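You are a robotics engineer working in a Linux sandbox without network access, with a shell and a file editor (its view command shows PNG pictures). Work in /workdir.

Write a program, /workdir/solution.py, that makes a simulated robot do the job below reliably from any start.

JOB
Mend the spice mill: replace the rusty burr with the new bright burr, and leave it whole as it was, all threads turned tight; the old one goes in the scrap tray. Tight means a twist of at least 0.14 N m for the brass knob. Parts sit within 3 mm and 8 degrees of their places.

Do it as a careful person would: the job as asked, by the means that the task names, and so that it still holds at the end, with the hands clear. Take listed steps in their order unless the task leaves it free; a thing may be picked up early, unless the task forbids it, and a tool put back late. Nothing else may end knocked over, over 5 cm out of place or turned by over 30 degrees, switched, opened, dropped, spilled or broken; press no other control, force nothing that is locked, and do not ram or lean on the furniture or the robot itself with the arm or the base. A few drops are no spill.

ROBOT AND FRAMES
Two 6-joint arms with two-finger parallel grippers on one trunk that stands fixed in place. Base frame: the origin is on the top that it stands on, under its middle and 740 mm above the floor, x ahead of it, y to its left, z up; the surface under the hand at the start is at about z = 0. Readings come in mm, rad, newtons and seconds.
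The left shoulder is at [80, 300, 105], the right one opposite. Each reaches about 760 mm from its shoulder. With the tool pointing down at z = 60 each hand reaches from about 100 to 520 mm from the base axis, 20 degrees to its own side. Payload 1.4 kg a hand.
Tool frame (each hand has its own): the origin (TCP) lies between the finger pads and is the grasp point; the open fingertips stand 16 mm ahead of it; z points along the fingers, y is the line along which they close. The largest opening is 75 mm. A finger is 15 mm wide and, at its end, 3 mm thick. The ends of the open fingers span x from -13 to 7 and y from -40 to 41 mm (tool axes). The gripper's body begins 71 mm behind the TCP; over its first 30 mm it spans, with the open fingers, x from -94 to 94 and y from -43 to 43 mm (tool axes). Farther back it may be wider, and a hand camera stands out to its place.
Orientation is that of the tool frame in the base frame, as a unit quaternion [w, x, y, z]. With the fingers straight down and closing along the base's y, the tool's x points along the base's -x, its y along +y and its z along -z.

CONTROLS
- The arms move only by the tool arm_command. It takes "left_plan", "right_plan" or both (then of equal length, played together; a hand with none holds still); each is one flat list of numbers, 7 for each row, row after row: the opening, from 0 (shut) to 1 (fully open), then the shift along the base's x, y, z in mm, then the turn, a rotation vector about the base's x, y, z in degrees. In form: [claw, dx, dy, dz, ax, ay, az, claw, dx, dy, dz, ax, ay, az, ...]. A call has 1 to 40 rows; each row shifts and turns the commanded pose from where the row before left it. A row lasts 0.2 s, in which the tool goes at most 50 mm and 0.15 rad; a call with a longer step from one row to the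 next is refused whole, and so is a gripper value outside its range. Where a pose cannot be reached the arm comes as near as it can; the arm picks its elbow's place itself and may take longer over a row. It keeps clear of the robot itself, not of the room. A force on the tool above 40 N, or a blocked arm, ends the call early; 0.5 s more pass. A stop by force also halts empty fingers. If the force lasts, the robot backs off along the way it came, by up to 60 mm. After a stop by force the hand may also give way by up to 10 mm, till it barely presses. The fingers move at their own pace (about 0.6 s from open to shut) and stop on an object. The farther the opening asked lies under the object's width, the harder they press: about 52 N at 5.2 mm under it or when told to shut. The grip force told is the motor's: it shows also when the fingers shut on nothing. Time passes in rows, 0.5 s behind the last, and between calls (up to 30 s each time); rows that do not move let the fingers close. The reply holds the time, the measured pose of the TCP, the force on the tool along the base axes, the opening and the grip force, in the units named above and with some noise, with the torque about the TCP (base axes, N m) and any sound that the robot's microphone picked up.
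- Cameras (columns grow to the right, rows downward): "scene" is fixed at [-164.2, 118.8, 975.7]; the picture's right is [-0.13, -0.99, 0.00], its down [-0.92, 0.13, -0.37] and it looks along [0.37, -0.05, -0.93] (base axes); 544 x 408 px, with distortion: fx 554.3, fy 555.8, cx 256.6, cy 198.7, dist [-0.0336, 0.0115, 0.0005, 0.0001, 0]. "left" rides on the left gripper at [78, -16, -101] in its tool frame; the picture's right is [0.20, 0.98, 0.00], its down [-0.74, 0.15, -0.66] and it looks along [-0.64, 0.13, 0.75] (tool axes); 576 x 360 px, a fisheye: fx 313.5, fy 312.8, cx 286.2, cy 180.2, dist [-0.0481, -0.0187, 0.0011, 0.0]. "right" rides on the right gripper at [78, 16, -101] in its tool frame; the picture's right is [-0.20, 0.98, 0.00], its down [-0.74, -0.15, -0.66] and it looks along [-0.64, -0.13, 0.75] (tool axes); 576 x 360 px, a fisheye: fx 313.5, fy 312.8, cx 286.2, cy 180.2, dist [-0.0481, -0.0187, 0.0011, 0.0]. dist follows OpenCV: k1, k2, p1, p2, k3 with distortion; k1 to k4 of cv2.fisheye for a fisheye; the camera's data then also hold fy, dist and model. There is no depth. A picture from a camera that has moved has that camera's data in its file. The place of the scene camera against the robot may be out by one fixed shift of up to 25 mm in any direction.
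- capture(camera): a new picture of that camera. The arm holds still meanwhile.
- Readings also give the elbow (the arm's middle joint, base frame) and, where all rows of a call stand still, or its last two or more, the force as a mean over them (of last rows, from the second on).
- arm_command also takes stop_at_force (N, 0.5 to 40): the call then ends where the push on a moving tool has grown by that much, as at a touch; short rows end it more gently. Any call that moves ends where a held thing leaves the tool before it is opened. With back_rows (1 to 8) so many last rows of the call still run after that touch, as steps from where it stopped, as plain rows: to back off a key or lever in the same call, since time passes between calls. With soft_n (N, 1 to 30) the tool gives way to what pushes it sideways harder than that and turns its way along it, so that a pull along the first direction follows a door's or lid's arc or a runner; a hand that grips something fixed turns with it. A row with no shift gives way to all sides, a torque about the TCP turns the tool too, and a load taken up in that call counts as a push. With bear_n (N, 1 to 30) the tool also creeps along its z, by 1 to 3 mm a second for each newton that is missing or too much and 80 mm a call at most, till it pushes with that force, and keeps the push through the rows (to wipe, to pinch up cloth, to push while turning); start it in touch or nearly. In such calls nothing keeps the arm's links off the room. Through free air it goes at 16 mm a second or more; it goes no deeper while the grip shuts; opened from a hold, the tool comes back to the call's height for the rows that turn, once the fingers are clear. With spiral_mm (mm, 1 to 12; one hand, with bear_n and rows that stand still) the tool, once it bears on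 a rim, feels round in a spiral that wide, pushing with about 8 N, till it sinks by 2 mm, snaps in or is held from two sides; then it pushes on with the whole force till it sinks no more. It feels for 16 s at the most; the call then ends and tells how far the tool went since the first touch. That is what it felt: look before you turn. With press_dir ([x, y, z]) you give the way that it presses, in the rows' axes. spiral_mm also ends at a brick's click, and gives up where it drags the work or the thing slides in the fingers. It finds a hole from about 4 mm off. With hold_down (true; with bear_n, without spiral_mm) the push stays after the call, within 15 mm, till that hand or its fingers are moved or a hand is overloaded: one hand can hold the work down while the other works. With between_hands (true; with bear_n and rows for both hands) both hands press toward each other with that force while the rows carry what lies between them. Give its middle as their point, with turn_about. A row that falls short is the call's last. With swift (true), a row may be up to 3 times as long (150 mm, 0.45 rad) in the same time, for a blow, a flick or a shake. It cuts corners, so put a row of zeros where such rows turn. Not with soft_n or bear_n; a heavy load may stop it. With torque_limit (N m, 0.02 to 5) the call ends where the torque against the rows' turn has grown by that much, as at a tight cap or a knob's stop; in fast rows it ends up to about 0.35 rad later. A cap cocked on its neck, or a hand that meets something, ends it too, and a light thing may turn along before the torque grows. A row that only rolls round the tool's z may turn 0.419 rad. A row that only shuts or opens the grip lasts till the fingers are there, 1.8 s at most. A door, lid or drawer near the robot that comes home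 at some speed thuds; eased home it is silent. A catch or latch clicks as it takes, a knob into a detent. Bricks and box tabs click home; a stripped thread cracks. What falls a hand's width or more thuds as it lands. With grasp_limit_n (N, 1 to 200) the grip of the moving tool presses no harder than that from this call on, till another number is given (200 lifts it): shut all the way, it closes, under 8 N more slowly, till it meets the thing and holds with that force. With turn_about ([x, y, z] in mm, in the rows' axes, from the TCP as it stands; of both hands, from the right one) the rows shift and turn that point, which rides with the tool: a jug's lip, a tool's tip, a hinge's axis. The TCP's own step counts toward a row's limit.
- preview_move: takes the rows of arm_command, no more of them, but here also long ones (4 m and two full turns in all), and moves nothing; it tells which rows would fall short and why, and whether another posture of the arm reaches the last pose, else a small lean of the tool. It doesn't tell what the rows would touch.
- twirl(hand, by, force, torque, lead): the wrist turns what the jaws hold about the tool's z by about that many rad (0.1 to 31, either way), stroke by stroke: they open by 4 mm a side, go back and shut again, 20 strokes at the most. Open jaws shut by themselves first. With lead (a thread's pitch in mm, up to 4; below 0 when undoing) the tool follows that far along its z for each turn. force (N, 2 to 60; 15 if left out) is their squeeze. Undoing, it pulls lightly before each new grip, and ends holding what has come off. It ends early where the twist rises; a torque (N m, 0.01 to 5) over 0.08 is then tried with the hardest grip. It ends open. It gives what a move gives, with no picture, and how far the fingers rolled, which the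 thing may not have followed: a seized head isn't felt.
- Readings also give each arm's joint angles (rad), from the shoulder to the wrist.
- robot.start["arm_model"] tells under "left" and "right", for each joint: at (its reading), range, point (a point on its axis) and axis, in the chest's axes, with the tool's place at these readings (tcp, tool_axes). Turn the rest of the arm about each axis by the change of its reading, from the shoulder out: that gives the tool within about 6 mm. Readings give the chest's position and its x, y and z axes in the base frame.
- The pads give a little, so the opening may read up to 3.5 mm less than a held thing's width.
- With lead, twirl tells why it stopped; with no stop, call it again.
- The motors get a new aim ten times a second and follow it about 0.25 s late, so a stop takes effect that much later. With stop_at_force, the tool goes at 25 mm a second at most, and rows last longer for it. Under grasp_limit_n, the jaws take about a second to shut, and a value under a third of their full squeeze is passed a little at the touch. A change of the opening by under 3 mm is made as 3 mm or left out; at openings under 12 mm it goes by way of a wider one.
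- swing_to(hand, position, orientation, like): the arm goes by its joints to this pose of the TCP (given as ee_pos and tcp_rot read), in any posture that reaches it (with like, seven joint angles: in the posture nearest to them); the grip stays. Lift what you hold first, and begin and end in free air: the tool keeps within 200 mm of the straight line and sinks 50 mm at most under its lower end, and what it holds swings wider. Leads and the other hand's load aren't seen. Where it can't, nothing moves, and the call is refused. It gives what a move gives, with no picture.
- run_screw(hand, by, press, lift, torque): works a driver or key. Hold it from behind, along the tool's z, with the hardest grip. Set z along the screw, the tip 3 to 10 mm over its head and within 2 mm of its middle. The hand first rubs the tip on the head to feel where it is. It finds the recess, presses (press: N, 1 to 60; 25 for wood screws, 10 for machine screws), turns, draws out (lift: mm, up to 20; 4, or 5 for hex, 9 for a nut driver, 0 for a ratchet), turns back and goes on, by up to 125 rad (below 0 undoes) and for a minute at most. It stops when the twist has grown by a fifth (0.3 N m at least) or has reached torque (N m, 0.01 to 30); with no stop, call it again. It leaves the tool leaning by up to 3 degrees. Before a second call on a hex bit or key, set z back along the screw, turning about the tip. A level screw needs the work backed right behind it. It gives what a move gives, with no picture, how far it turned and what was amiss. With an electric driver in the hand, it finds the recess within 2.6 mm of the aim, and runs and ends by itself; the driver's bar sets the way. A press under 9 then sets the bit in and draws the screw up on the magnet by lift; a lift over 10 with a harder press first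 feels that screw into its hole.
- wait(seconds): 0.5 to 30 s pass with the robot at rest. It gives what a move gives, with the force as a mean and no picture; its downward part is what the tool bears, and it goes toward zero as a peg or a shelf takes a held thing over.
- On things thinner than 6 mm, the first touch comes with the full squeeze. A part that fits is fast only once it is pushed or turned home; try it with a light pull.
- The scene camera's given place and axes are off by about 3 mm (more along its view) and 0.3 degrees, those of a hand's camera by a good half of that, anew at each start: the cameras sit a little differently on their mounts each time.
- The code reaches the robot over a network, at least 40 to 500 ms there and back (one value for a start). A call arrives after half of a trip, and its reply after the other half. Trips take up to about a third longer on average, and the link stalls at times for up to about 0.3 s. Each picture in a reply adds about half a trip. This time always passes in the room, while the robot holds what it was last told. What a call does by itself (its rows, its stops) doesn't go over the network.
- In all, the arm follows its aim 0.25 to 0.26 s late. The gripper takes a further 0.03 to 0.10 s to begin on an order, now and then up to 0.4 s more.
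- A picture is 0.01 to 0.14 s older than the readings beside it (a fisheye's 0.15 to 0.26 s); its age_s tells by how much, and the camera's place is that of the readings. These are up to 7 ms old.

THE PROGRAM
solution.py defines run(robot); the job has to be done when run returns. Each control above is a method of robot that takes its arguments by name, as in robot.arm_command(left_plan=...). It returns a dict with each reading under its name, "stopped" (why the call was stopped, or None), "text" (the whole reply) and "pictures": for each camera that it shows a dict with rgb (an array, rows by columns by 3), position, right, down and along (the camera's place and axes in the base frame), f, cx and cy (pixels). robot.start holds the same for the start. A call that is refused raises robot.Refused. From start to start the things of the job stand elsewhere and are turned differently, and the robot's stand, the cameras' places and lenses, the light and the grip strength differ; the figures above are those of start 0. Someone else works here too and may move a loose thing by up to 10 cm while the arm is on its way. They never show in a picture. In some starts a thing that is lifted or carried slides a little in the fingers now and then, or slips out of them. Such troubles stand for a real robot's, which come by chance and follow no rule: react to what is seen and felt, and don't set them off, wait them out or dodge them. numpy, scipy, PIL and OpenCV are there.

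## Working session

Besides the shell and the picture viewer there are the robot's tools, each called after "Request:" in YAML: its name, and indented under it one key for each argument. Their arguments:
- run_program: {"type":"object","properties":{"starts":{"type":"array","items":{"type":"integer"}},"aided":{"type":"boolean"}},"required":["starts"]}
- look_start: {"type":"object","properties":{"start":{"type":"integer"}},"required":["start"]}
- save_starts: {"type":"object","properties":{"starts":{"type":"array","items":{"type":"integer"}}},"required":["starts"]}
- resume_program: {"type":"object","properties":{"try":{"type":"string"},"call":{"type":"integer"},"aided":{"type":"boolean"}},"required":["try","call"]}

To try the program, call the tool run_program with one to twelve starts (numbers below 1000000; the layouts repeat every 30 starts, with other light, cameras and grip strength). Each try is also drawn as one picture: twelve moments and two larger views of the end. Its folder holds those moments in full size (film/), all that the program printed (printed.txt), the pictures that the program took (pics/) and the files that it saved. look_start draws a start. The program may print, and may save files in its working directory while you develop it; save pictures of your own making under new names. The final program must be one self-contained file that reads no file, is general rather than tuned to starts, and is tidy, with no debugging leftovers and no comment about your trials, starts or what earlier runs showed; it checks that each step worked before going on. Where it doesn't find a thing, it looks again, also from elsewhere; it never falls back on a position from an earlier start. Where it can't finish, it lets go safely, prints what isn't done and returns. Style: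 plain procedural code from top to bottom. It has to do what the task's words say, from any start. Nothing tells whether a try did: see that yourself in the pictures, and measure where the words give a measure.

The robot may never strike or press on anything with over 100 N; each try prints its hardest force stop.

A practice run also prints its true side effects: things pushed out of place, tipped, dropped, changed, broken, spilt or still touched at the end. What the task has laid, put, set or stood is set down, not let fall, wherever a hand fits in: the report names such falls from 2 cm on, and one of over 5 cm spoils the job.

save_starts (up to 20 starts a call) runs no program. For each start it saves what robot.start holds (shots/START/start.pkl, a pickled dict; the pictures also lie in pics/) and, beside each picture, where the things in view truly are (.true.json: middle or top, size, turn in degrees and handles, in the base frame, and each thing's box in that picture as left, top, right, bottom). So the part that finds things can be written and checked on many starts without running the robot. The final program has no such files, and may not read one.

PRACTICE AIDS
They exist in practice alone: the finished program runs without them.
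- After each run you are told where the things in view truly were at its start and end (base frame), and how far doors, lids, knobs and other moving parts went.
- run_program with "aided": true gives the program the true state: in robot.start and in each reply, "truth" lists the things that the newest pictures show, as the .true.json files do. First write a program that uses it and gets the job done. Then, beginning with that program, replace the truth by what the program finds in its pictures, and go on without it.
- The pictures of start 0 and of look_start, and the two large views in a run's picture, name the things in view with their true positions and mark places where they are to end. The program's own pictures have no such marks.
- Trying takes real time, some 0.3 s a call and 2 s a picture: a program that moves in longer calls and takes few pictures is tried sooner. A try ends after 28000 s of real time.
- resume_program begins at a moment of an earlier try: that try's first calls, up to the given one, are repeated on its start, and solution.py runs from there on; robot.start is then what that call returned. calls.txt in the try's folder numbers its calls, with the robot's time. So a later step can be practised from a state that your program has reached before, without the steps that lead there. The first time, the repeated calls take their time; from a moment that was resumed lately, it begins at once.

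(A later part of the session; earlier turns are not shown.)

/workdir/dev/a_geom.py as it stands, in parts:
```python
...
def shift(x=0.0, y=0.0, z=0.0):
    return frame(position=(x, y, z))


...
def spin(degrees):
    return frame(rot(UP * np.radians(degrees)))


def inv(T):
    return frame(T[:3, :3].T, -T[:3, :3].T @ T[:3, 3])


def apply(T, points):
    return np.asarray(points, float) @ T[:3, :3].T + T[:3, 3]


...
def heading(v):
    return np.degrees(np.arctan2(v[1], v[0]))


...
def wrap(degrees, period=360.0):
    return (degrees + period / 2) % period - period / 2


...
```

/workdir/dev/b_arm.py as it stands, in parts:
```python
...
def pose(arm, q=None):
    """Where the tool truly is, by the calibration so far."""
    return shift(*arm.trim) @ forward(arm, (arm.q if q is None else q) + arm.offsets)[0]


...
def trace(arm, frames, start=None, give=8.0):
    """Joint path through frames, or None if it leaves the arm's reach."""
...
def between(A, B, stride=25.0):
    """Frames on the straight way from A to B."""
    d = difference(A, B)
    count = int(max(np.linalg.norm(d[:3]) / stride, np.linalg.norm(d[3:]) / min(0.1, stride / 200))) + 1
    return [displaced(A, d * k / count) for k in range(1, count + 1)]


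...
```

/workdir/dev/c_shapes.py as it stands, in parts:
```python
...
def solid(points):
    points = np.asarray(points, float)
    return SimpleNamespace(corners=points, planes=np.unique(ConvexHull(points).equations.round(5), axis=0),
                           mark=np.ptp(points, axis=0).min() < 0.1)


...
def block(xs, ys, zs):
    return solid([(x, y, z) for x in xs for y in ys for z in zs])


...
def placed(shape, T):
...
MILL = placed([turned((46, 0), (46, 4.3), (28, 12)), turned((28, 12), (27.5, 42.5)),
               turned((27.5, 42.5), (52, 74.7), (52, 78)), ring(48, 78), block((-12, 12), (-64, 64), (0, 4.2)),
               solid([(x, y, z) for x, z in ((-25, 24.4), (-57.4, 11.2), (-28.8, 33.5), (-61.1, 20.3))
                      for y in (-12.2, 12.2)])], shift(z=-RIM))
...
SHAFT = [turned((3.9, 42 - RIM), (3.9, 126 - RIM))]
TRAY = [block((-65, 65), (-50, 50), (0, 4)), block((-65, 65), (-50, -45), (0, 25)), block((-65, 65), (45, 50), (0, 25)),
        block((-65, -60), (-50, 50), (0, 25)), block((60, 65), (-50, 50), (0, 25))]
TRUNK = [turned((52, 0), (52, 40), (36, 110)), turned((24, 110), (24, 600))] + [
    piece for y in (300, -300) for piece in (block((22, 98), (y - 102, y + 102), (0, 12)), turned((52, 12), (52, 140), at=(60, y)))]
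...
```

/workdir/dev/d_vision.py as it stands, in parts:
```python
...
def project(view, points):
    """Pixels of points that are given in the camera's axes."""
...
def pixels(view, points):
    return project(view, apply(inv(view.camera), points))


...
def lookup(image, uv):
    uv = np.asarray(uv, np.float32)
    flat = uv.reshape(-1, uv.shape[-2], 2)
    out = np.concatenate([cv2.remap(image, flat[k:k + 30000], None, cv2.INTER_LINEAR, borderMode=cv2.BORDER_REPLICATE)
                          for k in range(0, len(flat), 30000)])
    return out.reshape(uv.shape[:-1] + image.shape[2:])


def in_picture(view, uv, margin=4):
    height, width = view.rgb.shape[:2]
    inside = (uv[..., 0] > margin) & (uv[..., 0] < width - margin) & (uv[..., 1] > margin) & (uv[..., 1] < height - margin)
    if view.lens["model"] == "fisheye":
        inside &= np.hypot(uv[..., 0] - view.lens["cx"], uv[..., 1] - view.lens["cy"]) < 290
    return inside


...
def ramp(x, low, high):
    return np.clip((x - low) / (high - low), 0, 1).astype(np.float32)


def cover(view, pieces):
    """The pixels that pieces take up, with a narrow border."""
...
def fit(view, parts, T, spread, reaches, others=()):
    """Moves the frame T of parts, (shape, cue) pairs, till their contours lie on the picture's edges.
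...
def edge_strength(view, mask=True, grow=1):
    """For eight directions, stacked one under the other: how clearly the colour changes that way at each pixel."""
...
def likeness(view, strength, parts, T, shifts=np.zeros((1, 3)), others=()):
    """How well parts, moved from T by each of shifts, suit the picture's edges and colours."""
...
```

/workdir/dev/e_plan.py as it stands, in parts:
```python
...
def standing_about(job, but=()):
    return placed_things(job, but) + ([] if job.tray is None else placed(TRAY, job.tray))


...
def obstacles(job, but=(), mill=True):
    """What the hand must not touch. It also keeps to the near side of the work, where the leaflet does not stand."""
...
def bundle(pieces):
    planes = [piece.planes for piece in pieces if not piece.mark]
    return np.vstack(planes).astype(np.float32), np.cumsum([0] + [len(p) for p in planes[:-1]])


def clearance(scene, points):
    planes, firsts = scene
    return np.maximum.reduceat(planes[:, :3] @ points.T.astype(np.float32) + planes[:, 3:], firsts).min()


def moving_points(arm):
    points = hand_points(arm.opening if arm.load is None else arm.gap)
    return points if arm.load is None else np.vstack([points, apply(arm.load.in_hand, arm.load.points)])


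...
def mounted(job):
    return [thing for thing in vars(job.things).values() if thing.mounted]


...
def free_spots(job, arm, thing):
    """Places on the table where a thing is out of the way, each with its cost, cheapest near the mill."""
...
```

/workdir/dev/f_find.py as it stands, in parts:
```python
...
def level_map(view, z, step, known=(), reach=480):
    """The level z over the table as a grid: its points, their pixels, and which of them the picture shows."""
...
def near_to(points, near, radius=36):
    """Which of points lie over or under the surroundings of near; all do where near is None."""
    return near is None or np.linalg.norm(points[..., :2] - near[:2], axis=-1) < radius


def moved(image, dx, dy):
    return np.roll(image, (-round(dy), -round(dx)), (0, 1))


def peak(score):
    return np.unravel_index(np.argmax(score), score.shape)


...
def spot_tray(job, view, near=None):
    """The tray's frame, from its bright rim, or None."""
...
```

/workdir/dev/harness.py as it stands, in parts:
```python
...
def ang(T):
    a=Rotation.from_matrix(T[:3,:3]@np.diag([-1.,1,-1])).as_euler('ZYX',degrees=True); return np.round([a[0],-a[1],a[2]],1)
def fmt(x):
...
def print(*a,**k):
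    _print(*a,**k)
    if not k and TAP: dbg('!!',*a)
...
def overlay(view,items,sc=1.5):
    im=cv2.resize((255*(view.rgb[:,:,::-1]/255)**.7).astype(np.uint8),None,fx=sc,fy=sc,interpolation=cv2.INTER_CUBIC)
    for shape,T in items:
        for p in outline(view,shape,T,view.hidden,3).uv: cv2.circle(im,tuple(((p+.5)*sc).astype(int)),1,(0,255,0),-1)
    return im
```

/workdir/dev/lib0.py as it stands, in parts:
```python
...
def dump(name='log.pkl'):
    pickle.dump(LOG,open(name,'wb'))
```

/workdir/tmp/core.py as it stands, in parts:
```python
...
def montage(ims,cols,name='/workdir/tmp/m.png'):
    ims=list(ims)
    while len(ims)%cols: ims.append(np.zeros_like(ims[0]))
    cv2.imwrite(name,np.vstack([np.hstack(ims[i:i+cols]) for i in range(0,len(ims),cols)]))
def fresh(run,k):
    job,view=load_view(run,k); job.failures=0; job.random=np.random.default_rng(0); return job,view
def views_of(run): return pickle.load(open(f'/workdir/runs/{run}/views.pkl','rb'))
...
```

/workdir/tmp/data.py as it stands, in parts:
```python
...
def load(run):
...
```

```bash
cd /workdir; cat runs/027_start0/dbg.txt | cut -c1-190 | head -70
```

```text
== wake_up at call 0
== survey at call 6
#29 spot_on_shaft(crank (view6 view7 view8 view9)) = <134.8 81.1 105.0 y-87.9 t0.0> TRUE [135.0, 45.0, 123.0] y-90.0 t4 score 0.58 
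#29 t70 > find_tray((view2 view3 view4 view5))
 #29 spot_tray(view11 None) = <178.0 -70.0 0.0 y0.0 t0.0> 
 #31 spot_tray(view8 None) = <162.0 -54.0 0.0 y76.0 t0.0> 
 #33 spot_tray(view4 None) = <162.0 -60.0 0.0 y80.0 t0.0> 
 #35 spot_tray(view2 None) = <168.0 -58.0 0.0 y84.0 t0.0> 
 #66 spot_tray(view27 None) = <164.0 -56.0 0.0 y80.0 t0.0> 
 #68 spot_tray(view28 [164. -56.   0.]) = <162.0 -56.0 0.0 y80.0 t0.0> 
#68 t189 > find(bright burr (view2 view3 view4 view5))
 #68 spot_bore(view9 None) = <235.1 208.5 0.0 y-13.6 t0.3> 
 #71 spot_bore(view29 [235.29 208.49  35.75]) = <231.1 211.8 -1.8 y-17.0 t0.6> 
== unscrew_knob at call 71
#151 t421 > set_down(left <250.0 350.0 0.0 y74.7 t0.0>)
 #153 in_hand_look(left view32) = fit<0.4 0.1 -12.4 y0.3 t1.1> s0.87 n232 
 #158 lower(left <250.0 350.0 0.0 y74.7 t0.0>) = -3.80 
  #161 spot_lying(view33 knob [247.32 349.71  10.  ]) = <245.1 348.2 -3.7 y38.3 t1.7> TRUE [266.0, 338.0, 10.0] y-7.0 t0 score 0.90 [0.9  0.73 0.8 ]
 #161 relocate(knob view33) = True TRUE [266.0, 338.0, 10.0] y-7.0 t0
== take_off_crank at call 161
#166 spot_on_shaft(crank (view34 view35)) = <135.3 80.8 103.0 y-87.9 t0.0> TRUE [135.0, 45.0, 123.0] y-90.0 t5 score 0.76 
#166 choose_grasp(crank (0 10 20 30) <lambda> None) = left c2.5 [135  81 120] [-87.9  -0. ] TRUE [135.0, 45.0, 123.0] y-90.0 t5
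#166 t449 > take(crank left c2.5 [135  81 120] [-87.9  -0. ])
#174 < take = True TRUE [135.0, 45.0, 123.0] y-90.0 t5
#175 t466 > set_down(left <242.0 132.9 0.0 y-76.4 t0.2>)
 #177 in_hand_look(left view37) = fit<4.2 0.2 -5.5 y1.0 t2.0> s0.72 n202 
 #181 lower(left <242.0 132.9 0.0 y-76.4 t0.2>) = -3.15 
  #184 spot_lying(view38 crank [249.15 101.89  20.5 ]) = <239.9 140.6 -1.9 y-76.5 t0.5> TRUE [250.0, 98.0, 21.0] y-79.0 t0 score 0.85 [0.85 0.45 0.38 0.6 ]
 #184 relocate(crank view38) = True TRUE [250.0, 98.0, 21.0] y-79.0 t0
== scrap_rusty_burr at call 184
#184 t480 > find_tray()
 #187 spot_tray(view39 None) = <168.0 -58.0 0.0 y80.0 t0.0> 
 #189 spot_tray(view40 [168. -58.   0.]) = <166.0 -44.0 0.0 y80.0 t0.0> 
#189 choose_grasp(rusty burr (20 15 25 30) serves None) = left c1.8 [136  81  90] [-75.  20.] TRUE [135.0, 80.0, 78.0] y-90.0 t0
#189 t498 > take(rusty burr left c1.8 [136  81  90] [-75.  20.])
#199 < take = True TRUE [135.0, 80.0, 78.0] y-97.0 t0
#200 t519 > set_down(left <165.8 -43.9 4.1 y-55.7 t0.4>)
 #202 in_hand_look(left view42) = fit<-1.9 -0.2 -48.6 y-19.8 t0.4> s0.66 n310 
 #206 lower(left <165.8 -43.9 4.1 y-55.7 t0.4>) = 0.35 
  #209 spot_lying(view43 rusty burr [164.3  -41.97  39.75]) = <165.2 -39.8 3.0 y35.0 t0.5> TRUE [160.0, -45.0, 40.0] y-58.0 t0 score 0.75 [0.75 0.49]
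 #209 relocate(rusty burr view43) = True TRUE [160.0, -45.0, 40.0] y-58.0 t0
== fit_burr at call 209
#209 choose_grasp(bright burr (18 12 24 30) <lambda> None) = left c1.4 [231 212  48] [15. 18.] TRUE [243.0, 201.0, 36.0] y-22.0 t0
#209 t533 > take(bright burr left c1.4 [231 212  48] [15. 18.])
 #210 take TROUBLE a place is out of the left arm's reach
!! fit_burr: a place is out of the left arm's reach
#210 t535 > put_in_order()
#212 choose_grasp(bright burr (18 12 24 30) <lambda> None) = left c1.7 [231 212  48] [15. 12.] TRUE [243.0, 201.0, 36.0] y-22.0 t0
#212 t538 > take(bright burr left c1.7 [231 212  48] [15. 12.])
 #213 take TROUBLE a place is out of the left arm's reach
!! fit_burr: a place is out of the left arm's reach
#213 t540 > put_in_order()
#215 choose_grasp(bright burr (18 12 24 30) <lambda> None) = left c1.7 [231 212  48] [-75.  18.] TRUE [243.0, 201.0, 36.0] y-22.0 t0
#215 t542 > take(bright burr left c1.7 [231 212  48] [-75.  18.])
 #216 take TROUBLE a place is out of the left arm's reach
!! fit_burr: a place is out of the left arm's reach
#216 t544 > put_in_order()
#218 choose_grasp(bright burr (18 12 24 30) <lambda> None) = left c1.9 [231 212  57] [15. 12.] TRUE [243.0, 201.0, 36.0] y-22.0 t0
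#218 t547 > take(bright burr left c1.9 [231 212  57] [15. 12.])
 #219 take TROUBLE a place is out of the left arm's reach
!! fit_burr: a place is out of the left arm's reach
#219 t548 > put_in_order()
#221 choose_grasp(bright burr (18 12 24 30) <lambda> None) = left c1.6 [231 212  57] [15. 18.] TRUE [243.0, 201.0, 36.0] y-22.0 t0
#221 t551 > take(bright burr left c1.6 [231 212  57] [15. 18.])
 #222 take TROUBLE a place is out of the left arm's reach
!! fit_burr: a place is out of the left arm's reach
#222 t552 > put_in_order()
#224 choose_grasp(bright burr (18 12 24 30) <lambda> None) = left c1.8 [231 212  48] [-75.  18.] TRUE [243.0, 201.0, 36.0] y-22.0 t0
#224 t555 > take(bright burr left c1.8 [231 212  48] [-75.  18.])
 #225 take TROUBLE a place is out of the left arm's reach
```

```bash
cd /workdir; cat runs/027_start10/dbg.txt | cut -c1-190 | head -50 | tail -32
```

```text
#157 t440 > take(crank left c2.7 [186 131 120] [-90.4  -0. ])
#164 < take = True TRUE [184.0, 95.0, 123.0] y-90.0 t5
!! take_off_crank: there is no free place for the crank
#165 t456 > put_in_order()
 #166 put_in_order TROUBLE there is no free place for the crank
!! take_off_crank: there is no free place for the crank
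#166 t457 > put_in_order()
 #167 put_in_order TROUBLE there is no free place for the crank
!! take_off_crank: there is no free place for the crank
#167 t458 > put_in_order()
 #168 put_in_order TROUBLE there is no free place for the crank
!! take_off_crank: there is no free place for the crank
#168 t459 > put_in_order()
 #169 put_in_order TROUBLE there is no free place for the crank
!! take_off_crank: there is no free place for the crank
#169 t460 > put_in_order()
 #170 put_in_order TROUBLE there is no free place for the crank
!! take_off_crank: there is no free place for the crank
#170 t462 > put_in_order()
 #171 put_in_order TROUBLE there is no free place for the crank
!! take_off_crank: there is no free place for the crank
#171 t463 > put_in_order()
 #172 put_in_order TROUBLE there is no free place for the crank
!! take_off_crank: there is no free place for the crank
== withdraw at call 172
!! withdraw: there is no free place for the crank
#172 t464 > put_in_order()
 #173 put_in_order TROUBLE there is no free place for the crank
!! withdraw: there is no free place for the crank
#173 t465 > put_in_order()
 #174 put_in_order TROUBLE there is no free place for the crank
!! withdraw: there is no free place for the crank
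```

```bash
cd /workdir; grep -E "spot_bore|relocate|spot_tray|spot_lying" runs/026_start0/dbg.txt | cut -c1-170 | head -12; echo; grep -E "spot_bore|spot_tray|spot_lying" runs/027_start1/dbg.txt | cut -c1-170 | head -22;  echo; grep -E "spot_bore|spot_tray|spot_lying" runs/027_start7/dbg.txt | cut -c1-170 | head -14
```

```text
 #29 spot_tray(view8) = <164.0 -62.0 0.0 y80.0 t0.0> 
 #32 spot_tray(view12) = <162.0 -60.0 0.0 y80.0 t0.0> 
 #32 spot_bore(view11) = <236.0 206.0 0.0 y0.0 t0.0> 
 #35 spot_bore(view13) = <231.0 209.0 0.0 y0.0 t0.0> 
  #140 relocate(knob view17) = True TRUE [264.0, 55.0, 10.0] y-159.0 t0
  #165 relocate(crank view22) = True TRUE [268.0, 409.0, 21.0] y31.0 t0
  #168 spot_tray(view23) = <164.0 -60.0 0.0 y80.0 t0.0> 
  #183 spot_tray(view29) = <170.0 -60.0 0.0 y80.0 t0.0> 
  #185 spot_tray(view30) = <164.0 -60.0 0.0 y84.0 t0.0> 
  #206 relocate(rusty burr view33) = True TRUE [166.0, -60.0, 40.0] y-179.0 t0
   #209 spot_bore(view34) = <233.0 212.0 0.0 y0.0 t0.0> 
  #209 relocate(bright burr view34) = True TRUE [243.0, 201.0, 36.0] y-22.0 t0

 #29 spot_tray(view10 None) = <324.0 -158.0 0.0 y88.0 t0.0> 
 #32 spot_tray(view12 [ 324. -158.    0.]) = <322.0 -172.0 0.0 y92.0 t0.0> 
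 #32 spot_bore(view5 None) = <259.6 190.5 -1.2 y50.0 t0.1> 
 #35 spot_bore(view13 [259.63 190.49  34.58]) = <260.8 190.5 -2.5 y49.7 t0.7> 
  #117 spot_lying(view17 knob [150.59  25.31  10.  ]) = <151.9 24.1 1.0 y12.2 t0.5> TRUE [156.0, 25.0, 10.0] y-132.0 t0 score 0.92 [0.92 0.76 0.79]
  #140 spot_lying(view22 crank [ 250.04 -299.72   20.5 ]) = <284.0 -299.6 -0.1 y179.7 t2.1> TRUE [251.0, -293.0, 21.0] y179.0 t0 score 0.90 [0.9  0.51 0.33 0.79]
 #143 spot_tray(view23 None) = <324.0 -172.0 0.0 y92.0 t0.0> 
 #145 spot_tray(view24 [ 324. -172.    0.]) = <324.0 -166.0 0.0 y92.0 t0.0> 
  #162 spot_lying(view27 rusty burr [ 321.73 -167.1    39.75]) = <321.8 -166.5 2.1 y116.9 t0.7> TRUE [322.0, -163.0, 40.0] y-155.0 t0 score 0.80 [0.8 0.5]
  #166 spot_bore(view28 [260.99 190.12  35.75]) = <260.7 189.7 -1.2 y47.9 t0.7> 
 #178 spot_bore(view29 None) = <245.5 190.8 -1.4 y19.3 t0.2> 
 #180 spot_bore(view30 [245.6  190.82  34.38]) = <245.4 191.8 -2.5 y23.7 t0.1> 
  #183 spot_bore(view31 [245.29 191.77  35.75]) = <246.5 191.2 -0.7 y21.0 t0.5> 
  #214 spot_lying(view35 crank [ 250.29 -298.72   19.79]) = <284.1 -298.8 -2.4 y179.5 t1.2> TRUE [251.0, -293.0, 21.0] y179.0 t0 score 0.90 [0.9  0.5  0.35 0.71]
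  #239 spot_lying(view39 knob [151.94  24.09  10.94]) = <148.6 25.7 1.2 y47.4 t0.7> TRUE [156.0, 25.0, 10.0] y-132.0 t0 score 0.90 [0.9  0.76 0.77]
 #345 spot_tray(view45 None) = <326.0 -182.0 0.0 y0.0 t0.0> 
 #349 spot_tray(view47 None) = <318.0 -164.0 0.0 y92.0 t0.0> 
 #351 spot_tray(view48 [ 318. -164.    0.]) = <324.0 -164.0 0.0 y92.0 t0.0> 
 #353 spot_lying(view49 rusty burr None) = <319.2 -166.0 1.4 y116.0 t0.8> TRUE [322.0, -163.0, 40.0] y-155.0 t0 score 0.78 [0.78 0.48]
 #355 spot_lying(view50 rusty burr [ 319.42 -165.55   37.17]) = <318.9 -166.4 1.5 y115.6 t0.9> TRUE [322.0, -163.0, 40.0] y-155.0 t0 score 0.72 [0.72 0.45]

 #32 spot_tray(view6 None) = <174.0 -144.0 0.0 y0.0 t0.0> 
 #35 spot_tray(view12 [ 174. -144.    0.]) = <170.0 -148.0 0.0 y4.0 t0.0> 
 #35 spot_bore(view11 None) = <160.7 112.9 -0.5 y29.5 t0.0> 
 #38 spot_bore(view13 [160.67 112.89  35.25]) = <161.4 112.7 -3.3 y40.4 t0.2> 
  #141 spot_lying(view17 knob [ 226.42 -275.23   10.  ]) = <225.3 -276.0 -1.5 y4.1 t1.1> TRUE [229.0, -274.0, 10.0] y-69.0 t0 score 0.90 [0.9  0.75 0.8 ]
  #163 spot_lying(view22 crank [ 199.76 -399.53   20.5 ]) = <212.0 -426.7 20.4 y109.3 t157.4> TRUE [207.0, -397.0, 21.0] y111.0 t0 score 0.81 [0.8  0.54 0.52 0.81]
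 #166 spot_tray(view23 None) = <178.0 -144.0 0.0 y0.0 t0.0> 
 #168 spot_tray(view24 [ 178. -144.    0.]) = <174.0 -146.0 0.0 y4.0 t0.0> 
  #186 spot_lying(view27 rusty burr [ 173.97 -147.65   39.75]) = <173.2 -149.6 1.3 y52.0 t0.8> TRUE [174.0, -148.0, 40.0] y-39.0 t0 score 0.78 [0.78 0.52]
  #190 spot_bore(view28 [161.48 112.59  35.75]) = <161.2 111.8 -0.7 y40.6 t0.8> 
   #221 spot_lying(view32 crank [ 198.23 -389.97   14.36]) = None TRUE [275.0, -393.0, 21.0] y87.0 t0 score 0.41 [0.24 0.32 0.41 0.3 ]
 #224 spot_lying(view33 crank None) = <266.3 -429.0 -2.6 y87.6 t0.4> TRUE [275.0, -393.0, 21.0] y87.0 t0 score 0.87 [0.87 0.47 0.4  0.5 ]
 #226 spot_lying(view34 crank [ 267.85 -395.03   17.71]) = <267.3 -432.8 -2.7 y87.2 t1.0> TRUE [275.0, -393.0, 21.0] y87.0 t0 score 0.87 [0.87 0.54 0.47 0.58]
  #229 spot_lying(view35 crank [ 268.92 -398.58   20.5 ]) = <270.7 -426.1 21.7 y85.2 t157.9> TRUE [275.0, -393.0, 21.0] y87.0 t0 score 0.78 [0.73 0.47 0.5  0.78]
```

```bash
cd /workdir; cat > tmp/c1.py <<'EOF'
exec(open('/workdir/tmp/core.py').read())
run='027_start0'
job,view=fresh(run,43); arm=job.arms[0]
st=pickle.load(open(f'/workdir/runs/{run}/state.pkl','rb'))[209]
for n,t in st['things'].items(): vars(getattr(job.things,n)).update(t)
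print(fmt(pose(arm)),ang(pose(arm)),arm.opening,np.degrees(arm.offsets),arm.trim)
pts=apply(pose(arm),moving_points(arm))
for name,ps in (('trunk',TRUNK),('mill',placed(MILL+SHAFT,job.mill)),('about',standing_about(job))):
    print(name,[round(float(clearance(bundle([p]),pts)),1) for p in ps if not p.mark])
for h in (120,160,195,230,270):
    T=pose(arm); p=trace(arm,between(T,shift(z=h-T[2,3])@T),arm.q,give=60)
    print(h,None if p is None else (fmt(pose(arm,p[-1])),clearance(obstacles(job),apply(pose(arm,p[-1]),moving_points(arm)))))
run='027_start10'
V=views_of(run); job,view=fresh(run,len(V)-1); arm=job.arms[0]
crank=job.things.crank
print([ (t.name,fmt(t.T)) for t in vars(job.things).values()], fmt(job.tray), fmt(job.mill))
print([(round(c,1),s) for c,s in free_spots(job,arm,crank)])
EOF
python3 tmp/c1.py
```

```text
<151.2 -36.5 102.7 y144.5 t159.8> [-35.5  20.2   0.2] 40.0 [-2.99  0.35  0.49  3.25  0.2   2.25] [ 0.11  2.55 -1.19]
trunk [40.6, 2.6, 138.9, 178.5, 130.5, 165.6]
mill [97.4, 68.5, 40.4, 81.5, 75.8, 51.3]
about [349.2, 320.8, 111.7, 96.0, 116.8, 58.8, 20.8, 11.5, 219.8, 194.0, 179.7, 81.7, 60.8, 60.7, 60.7, 60.8]
120 ('<151.2 -36.5 120.0 y144.5 t159.8>', np.float32(2.5626469))
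160 ('<151.2 -36.5 160.0 y144.5 t159.8>', np.float32(2.5596008))
195 ('<151.2 -36.5 195.0 y144.5 t159.8>', np.float32(2.5598202))
230 ('<151.2 -36.5 230.0 y144.5 t159.8>', np.float32(2.560316))
270 ('<151.2 -36.4 269.7 y145.1 t154.1>', np.float32(10.310694))
[('knob', '<173.3 396.7 -0.5 y22.6 t0.0>'), ('crank', '<186.3 131.4 103.0 y-90.4 t0.0>'), ('rusty burr', '<186.3 131.4 42.0 y-89.6 t0.0>'), ('bright burr', '<241.7 332.9 0.0 y44.0 t0.0>')] <188.0 -68.0 0.0 y92.0 t0.0> <186.3 131.4 78.0 y0.6 t0.0>Traceback (most recent call last):
  File "/workdir/tmp/c1.py", line 17, in <module>
    print([(round(c,1),s) for c,s in free_spots(job,arm,crank)])
                                     ~~~~~~~~~~^^^^^^^^^^^^^^^
  File "<string>", line 912, in free_spots
Trouble: there is no free place for the crank
```

```bash
cd /workdir; cat > tmp/c2.py <<'EOF'
exec(open('/workdir/tmp/core.py').read())
ims=[]
for run,k in [('027_start0',12),('027_start0',13),('027_start0',14),('027_start0',16),('027_start0',18),('027_start0',20),('027_start0',28),('027_start7',22),('027_start7',35)]:
    job,view=fresh(run,k)
    im=overlay(view,[],0.8); cv2.putText(im,f'{run} {k} {view.arm.side}',(5,14),0,0.45,(0,255,255),1); ims.append(im)
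montage(ims,3)
EOF
python3 tmp/c2.py
```

```text
(no output)
```

View /workdir/tmp/m.png

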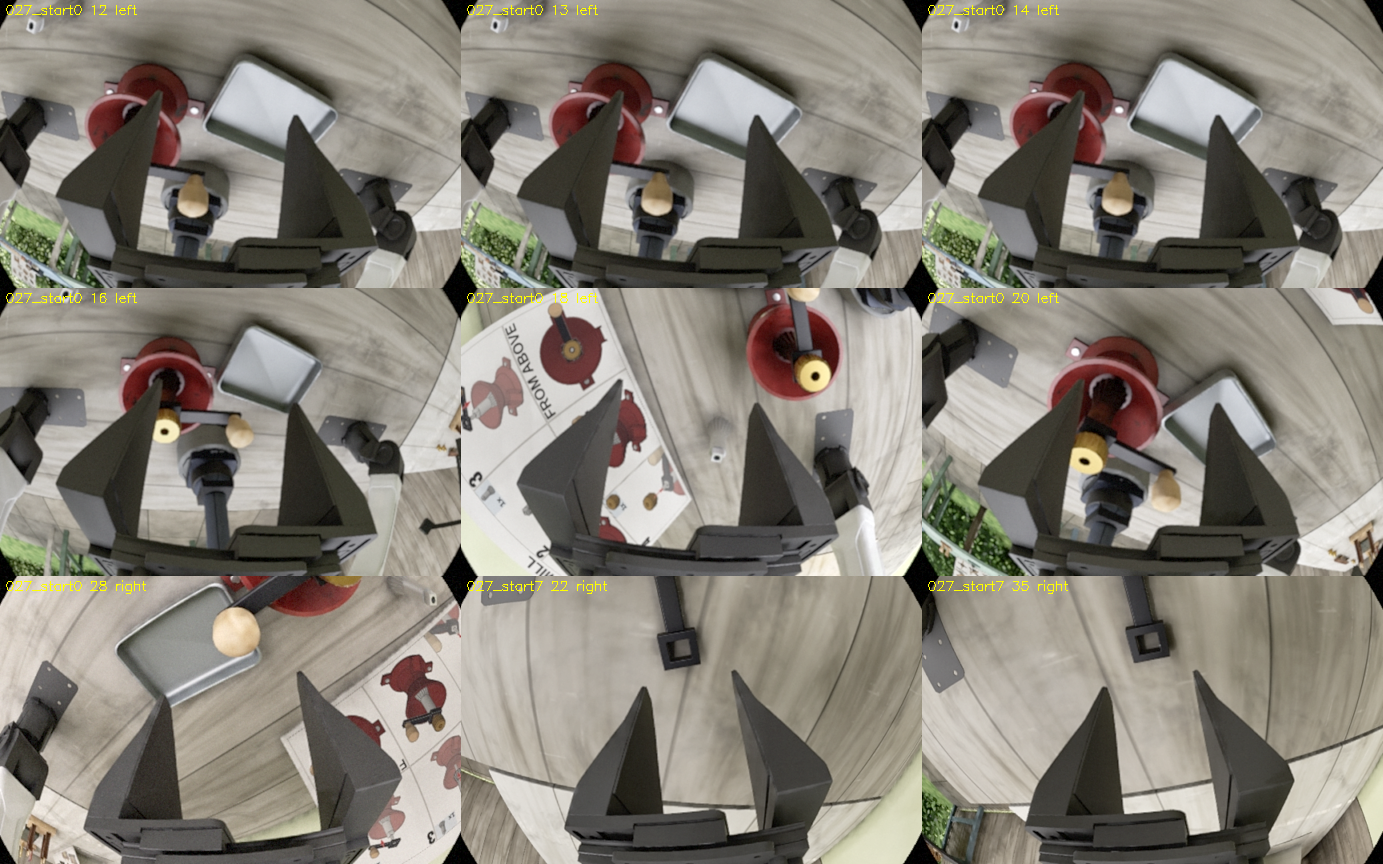

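```bash
cd /workdir; cat > tmp/c3.py <<'EOF'
exec(open('/workdir/tmp/core.py').read())
import re,time
from multiprocessing import Pool
def rounded(a,b,r,z0,z1):
    return solid([(sx*(a-r)+r*np.cos(t)*sx,sy*(b-r)+r*np.sin(t)*sy,z) for sx in (1,-1) for sy in (1,-1) for t in np.linspace(0,np.pi/2,5) for z in (z0,z1)])
def tray_truth(run):
    for v in views_of(run):
        for n,t in v['truth'].items():
            if 'tray' in n: return t
def spot2(job,view,near=None):
    known = placed(MILL, job.mill) + TRUNK + [piece for thing in mounted(job) for piece in placed(thing.shape, thing.T)]
    points, uv, shown = level_map(view, 24, 2, known)
    logs=lookup(np.log(view.rgb+25),uv)
    gx, gy = (cv2.Sobel(logs, cv2.CV_32F, *order, scale=1 / 8) for order in ((1, 0), (0, 1)))
    light=lookup(view.light,uv)
    grey = ramp(lookup(view.yellow, uv), -0.01, -0.05) * ramp(light, -1.2, -0.9)* ramp(lookup(view.red, uv), 0.1, 0.05)
    grey = 0.6 + 0.4 * ramp(cv2.blur(grey * shown, (41, 41)), 0.1, 0.5)
    best, tray = 0, None
    for yaw in range(0, 180, 4):
        score = grey * near_to(points, near)
        for quarter in range(4):
            out, half = ((31.3, 20), (23.8, 28))[quarter % 2]
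            ax, ay = spin(yaw + 90 * quarter)[:2, 0]
            across, along = np.linalg.norm(gx * ax + gy * ay,axis=2), np.linalg.norm(gy * ax - gx * ay,axis=2)
            edge = cv2.dilate(ramp(across - along, 0.015, 0.09) * shown, np.ones((3, 3)))
            line = np.mean([moved(edge, ax * out - ay * t, ay * out + ax * t) for t in np.linspace(-half, half, 13)], axis=0)
            score = score * (line + 0.1) ** 0.25
        if score.max() > best:
            best, tray = score.max(), shift(*points[peak(score)][:2]) @ spin(yaw)
    return tray,best
def one(a):
    run,k,t=a
    job,view=fresh(run,k)
    if job.mill is None or view.arm.load: return None
    T=shift(*t['centre'][:2])@spin(t['yaw'])
    rim=apply(T,[(x,y,24) for x in (-62,62) for y in (-40,0,40)]+[(x,y,24) for y in (-47,47) for x in (-50,0,50)])
    seen=apply(inv(view.camera),rim); uv=project(view,seen)
    vis=(lookup((view.free&~cover(view,placed(MILL,job.mill)+TRUNK)).astype(np.float32),uv[None])[0]*in_picture(view,uv)*(seen[:,2]>.4*np.linalg.norm(seen,axis=1))*(np.linalg.norm(seen,axis=1)<480)).mean()
    err=lambda X: None if X is None else (round(float(np.linalg.norm(X[:2,3]-T[:2,3]))),round(abs(wrap(heading(X[:3,0])-t['yaw'],180))))
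    old=spot_tray(job,view); new,s=spot2(job,view)
    m=apply(T,[(x,y,4) for x in (-30,0,30) for y in (-20,0,20)]); u=pixels(view,m)[None]
    return run,k,round(float(vis),2),err(old),err(new),round(float(s),2),[round(float(np.median(lookup(c,u))),2) for c in (view.light,view.red,view.yellow)]
jobs=[]
for run in sorted(os.listdir('runs')):
    if run[:3] in('026','027','025'):
        t=tray_truth(run); jobs+=[(run,k,t) for k in range(6,len(views_of(run))) if k<30 or k%3==0]
if __name__=='__main__':
    R=[r for r in Pool(2).map(one,jobs) if r]; pickle.dump(R,open('tmp/c3.pkl','wb'))
    ok=lambda e: e is not None and e[0]<30 and e[1]<12
    for lo,hi in((0,.3),(.3,.6),(.6,.8),(.8,1.1)):
        S=[r for r in R if lo<=r[2]<hi]
        print(lo,len(S),'old ok',sum(ok(r[3]) for r in S),'old false',sum(r[3] is not None and not ok(r[3]) for r in S),
          'new ok',[sum(ok(r[4]) and r[5]>t for r in S) for t in(.55,.6,.65,.7,.75)],'false',[sum(not ok(r[4]) and r[5]>t for r in S) for t in(.55,.6,.65,.7,.75)])
    print(np.percentile([r[6] for r in R if r[2]>.8],[2,10,50,90,98],axis=0))
EOF
OMP_NUM_THREADS=1 timeout 570 python3 tmp/c3.py
```

```text
0 73 old ok 0 old false 2 new ok [0, 0, 0, 0, 0] false [42, 35, 27, 12, 4]
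0.3 58 old ok 10 old false 4 new ok [14, 13, 13, 12, 8] false [30, 26, 20, 13, 8]
0.6 55 old ok 32 old false 2 new ok [38, 38, 36, 35, 29] false [14, 11, 7, 6, 1]
0.8 95 old ok 63 old false 6 new ok [87, 87, 87, 86, 85] false [7, 7, 7, 7, 6]
[[-0.34 -0.08 -0.13]
 [-0.12 -0.08 -0.11]
 [ 0.09 -0.07 -0.08]
 [ 0.48 -0.06 -0.02]
 [ 0.57 -0.05  0.  ]]
```

```bash
cd /workdir; cat > tmp/c4.py <<'EOF'
exec(open('/workdir/tmp/c3.py').read().split("jobs=[]")[0])
R=pickle.load(open('tmp/c3.pkl','rb'))
ok=lambda e: e is not None and e[0]<30 and e[1]<12
bad=[r for r in R if not ok(r[4]) and r[5]>.75]
for r in bad: print(r)
ims=[]
for r in bad[::2][:9]:
    job,view=fresh(r[0],r[1]); T,s=spot2(job,view)
    im=overlay(view,[(TRAY,T)],0.75); cv2.putText(im,f'{r[0]} {r[1]} {s:.2f}',(5,14),0,0.45,(0,255,255),1); ims.append(im)
montage(ims,3)
EOF
python3 tmp/c4.py
```

```text
('025_start4', 22, 0.58, (15, 0), (17, 80), 0.81, [0.12, -0.08, -0.11])
('026_start0', 10, 0.42, None, (294, 66), 0.79, [0.26, -0.07, -0.09])
('026_start0', 17, 0.5, None, (308, 90), 0.76, [0.28, -0.08, -0.11])
('026_start0', 66, 0.5, None, (307, 90), 0.77, [-0.0, -0.06, -0.1])
('026_start13', 10, 0.83, None, (33, 2), 0.97, [0.29, -0.06, -0.11])
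('026_start7', 9, 0.42, None, (275, 59), 0.79, [0.16, -0.07, -0.12])
('026_start7', 10, 0.42, None, (292, 89), 0.76, [0.3, -0.07, -0.11])
('026_start7', 19, 0.75, None, (284, 83), 0.81, [0.28, -0.07, -0.1])
('027_start0', 14, 0.92, None, (34, 6), 0.96, [0.52, -0.06, -0.13])
('027_start0', 16, 0.92, None, (21, 14), 1.05, [0.32, -0.07, -0.12])
('027_start0', 20, 0.92, None, (31, 2), 0.86, [0.1, -0.07, -0.12])
('027_start0', 21, 0.25, None, (286, 14), 0.8, [-1.33, -0.0, 0.01])
('027_start0', 24, 0.0, None, (226, 78), 0.76, [-0.42, -0.05, -0.01])
('027_start1', 13, 0.0, None, (319, 82), 0.79, [-1.43, -0.01, -0.01])
('027_start10', 10, 0.92, (41, 2), (36, 2), 1.02, [0.05, -0.07, -0.09])
('027_start10', 15, 1.0, (8, 6), (31, 2), 1.03, [0.26, -0.07, -0.11])
('027_start7', 10, 0.42, None, (237, 3), 0.77, [0.07, -0.08, -0.1])
('027_start7', 19, 0.42, None, (238, 3), 0.81, [0.04, -0.08, -0.08])
('027_start7', 20, 0.0, None, (386, 85), 0.76, [-1.09, 0.01, 0.04])
```

View /workdir/tmp/m.png

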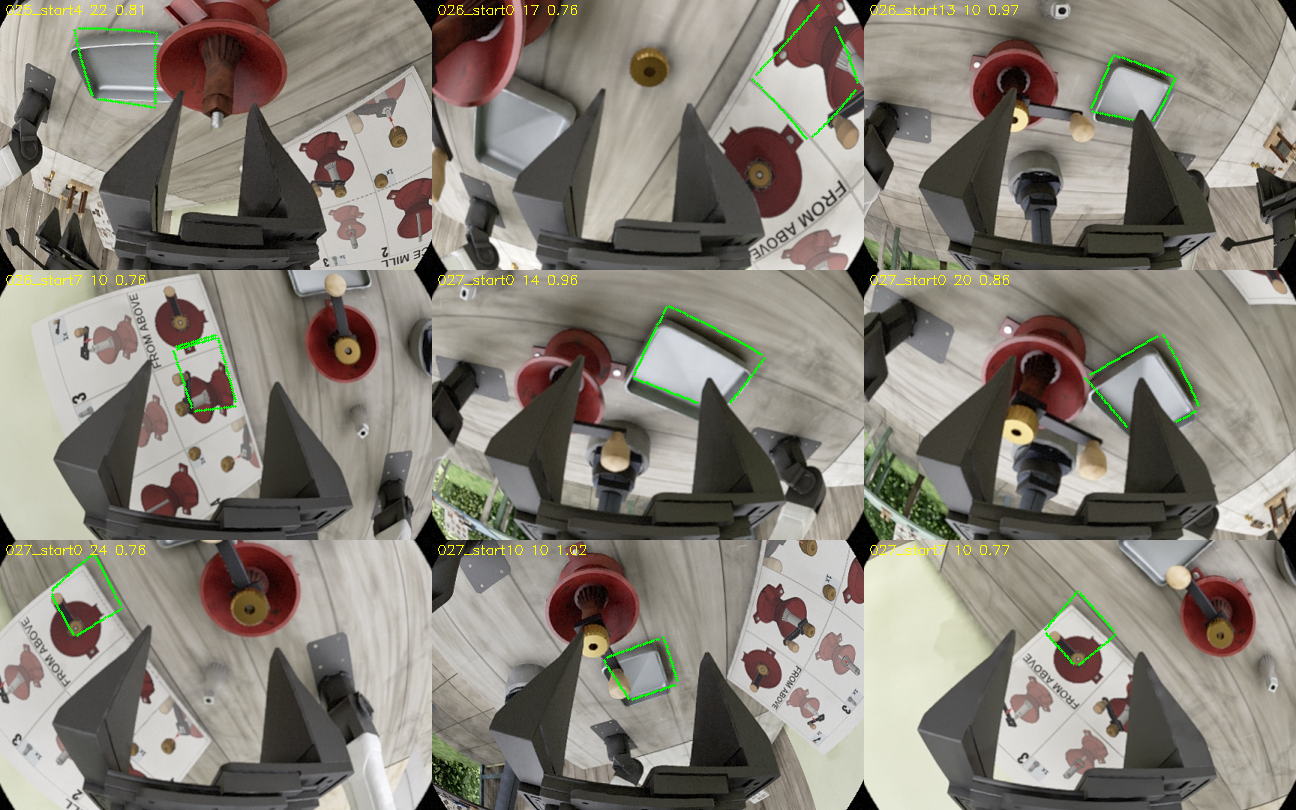

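```bash
cd /workdir; cat > tmp/c5.py <<'EOF'
exec(open('/workdir/tmp/c3.py').read().split("jobs=[]")[0])
def rect(a,b,z): return block((-a,a),(-b,b),(z-.01,z))
PARTS=[([rect(61,46,4.1)],'tin'),(TRAY[1:]+[rect(64,49,25)],None)]
def spot2(job,view,near=None):
    view.cues['tin']=ramp(view.red,-0.02,-0.05)*ramp(view.yellow,0.04,0.0)*ramp(view.light,-1.0,-0.7)
    known = placed(MILL, job.mill) + TRUNK + [piece for thing in mounted(job) for piece in placed(thing.shape, thing.T)]
    points, uv, shown = level_map(view, 4, 4, known)
    tin=cv2.blur(lookup(view.cues['tin'],uv)*shown,(21,21))
    spots=points[(tin>0.25)&near_to(points,near,60)]*(1,1,0)
    tiles = (spots[:, :2] - spots[:, :2].min(0, initial=1000)) // 110 @ (1, 100)
    uncovered=~cover(view,known); coarse,fine=edge_strength(view,uncovered,3),edge_strength(view,uncovered,2)
    starts=[]
    for tile in np.unique(tiles):
        middle = spots[tiles == tile].mean(0); shifts = spots[tiles == tile] - middle
        for yaw in range(0,180,6):
            T=shift(*middle)@spin(yaw); scores=likeness(view,coarse,PARTS,T,shifts)
            starts.append((scores.max(), shift(*shifts[np.argmax(scores)]) @ T))
    best,tray=0,None
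    for _, T in sorted(starts, key=lambda start: -start[0])[:6]:
        T = fit(view, PARTS, T, (5, 5, 5, 2, 2, 8), (2, 2, 2, 2), known).T
        score = likeness(view, fine, PARTS, T, others=known + view.hidden)[0]
        if score>best: best,tray=score,T
    return tray,best
if __name__=='__main__':
    R0=pickle.load(open('tmp/c3.pkl','rb')); TT={r:tray_truth(r) for r in {r[0] for r in R0}}
    t0=time.time()
    R=Pool(2).map(one,[(r[0],r[1],TT[r[0]]) for r in R0]); pickle.dump(R,open('tmp/c5.pkl','wb'))
    ok=lambda e: e is not None and e[0]<30 and e[1]<12
    TH=(.35,.4,.45,.5,.55,.6)
    for lo,hi in((0,.3),(.3,.6),(.6,.8),(.8,1.1)):
        S=[r for r in R if lo<=r[2]<hi]
        print(lo,len(S),'new ok',[sum(ok(r[4]) and r[5]>t for r in S) for t in TH],'false',[sum(not ok(r[4]) and r[5]>t for r in S) for t in TH])
    print(time.time()-t0)
    bad=[r for r in R if not ok(r[4]) and r[5]>.45]+[r for r in R if r[2]>.8 and r[5]<.45]
    for r in bad: print(r[:6])
    ims=[]
    for r in (bad[::2]+[r for r in R if r[2]>.9 and ok(r[4])][::15])[:9]:
        job,view=fresh(r[0],r[1]); T,s=spot2(job,view)
        im=overlay(view,[(PARTS[0][0]+PARTS[1][0],T)] if T is not None else [],0.75); cv2.putText(im,f'{r[0]} {r[1]} {s:.2f}',(5,14),0,0.45,(0,255,255),1); ims.append(im)
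    montage(ims,3)
EOF
OMP_NUM_THREADS=1 timeout 575 python3 tmp/c5.py
```

```text
0 73 new ok [1, 1, 1, 1, 1, 1] false [28, 26, 22, 11, 9, 8]
0.3 58 new ok [40, 40, 40, 40, 40, 40] false [16, 15, 14, 9, 7, 6]
0.6 55 new ok [49, 49, 49, 49, 49, 49] false [6, 6, 6, 4, 4, 2]
0.8 95 new ok [95, 95, 95, 95, 95, 93] false [0, 0, 0, 0, 0, 0]
203.41068983078003
('025_start4', 9, 0.25, None, (52, 48), 0.78)
('025_start4', 13, 0.25, None, (30, 4), 0.71)
('026_start0', 9, 0.33, None, (15, 78), 0.78)
('026_start0', 13, 0.0, None, (360, 14), 0.48)
('026_start0', 17, 0.5, None, (304, 88), 0.49)
('026_start0', 18, 0.25, None, (279, 68), 0.48)
('026_start0', 66, 0.5, None, (311, 89), 0.51)
('026_start1', 11, 0.42, None, (16, 12), 0.74)
('026_start1', 13, 0.09, None, (13, 12), 0.78)
('026_start1', 18, 0.67, None, (79, 20), 0.48)
('026_start1', 28, 0.42, None, (52, 25), 0.57)
('026_start10', 17, 0.42, None, (65, 1), 0.48)
('026_start25', 9, 0.0, None, (313, 21), 0.5)
('026_start25', 16, 0.25, None, (335, 69), 0.61)
('026_start25', 18, 0.25, None, (322, 25), 0.5)
('026_start25', 19, 0.33, None, (318, 20), 0.55)
('026_start25', 22, 0.0, None, (296, 53), 0.59)
('026_start25', 39, 0.25, None, (326, 20), 0.5)
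('026_start25', 54, 0.25, None, (24, 90), 0.61)
('026_start25', 75, 0.25, None, (44, 60), 0.51)
('026_start25', 81, 0.17, None, (326, 42), 0.47)
('026_start7', 8, 0.75, None, (417, 2), 0.7)
('026_start7', 10, 0.42, None, (278, 84), 0.5)
('026_start7', 19, 0.75, None, (400, 0), 0.6)
('026_start7', 25, 0.0, None, (306, 9), 0.46)
('027_start0', 6, 0.58, None, (69, 15), 0.5)
('027_start0', 19, 0.25, None, (278, 87), 0.47)
('027_start0', 21, 0.25, None, (261, 2), 0.48)
('027_start0', 26, 0.25, None, (397, 78), 0.51)
('027_start0', 36, 0.58, None, (269, 85), 0.49)
('027_start1', 8, 0.5, None, (16, 87), 0.8)
('027_start1', 11, 0.75, None, (65, 37), 0.59)
('027_start1', 18, 0.67, None, (16, 18), 0.61)
('027_start1', 20, 0.5, None, (22, 90), 0.79)
('027_start1', 33, 0.33, None, (24, 90), 0.78)
('027_start1', 42, 0.64, None, (64, 39), 0.49)
('027_start7', 13, 0.08, None, (269, 11), 0.5)
('027_start7', 19, 0.42, None, (265, 5), 0.67)
('027_start7', 20, 0.0, None, (301, 3), 0.46)
('027_start7', 25, 0.17, None, (268, 11), 0.62)
('027_start7', 33, 0.0, None, (245, 2), 0.71)
('027_start7', 36, 0.25, None, (68, 85), 0.67)
```

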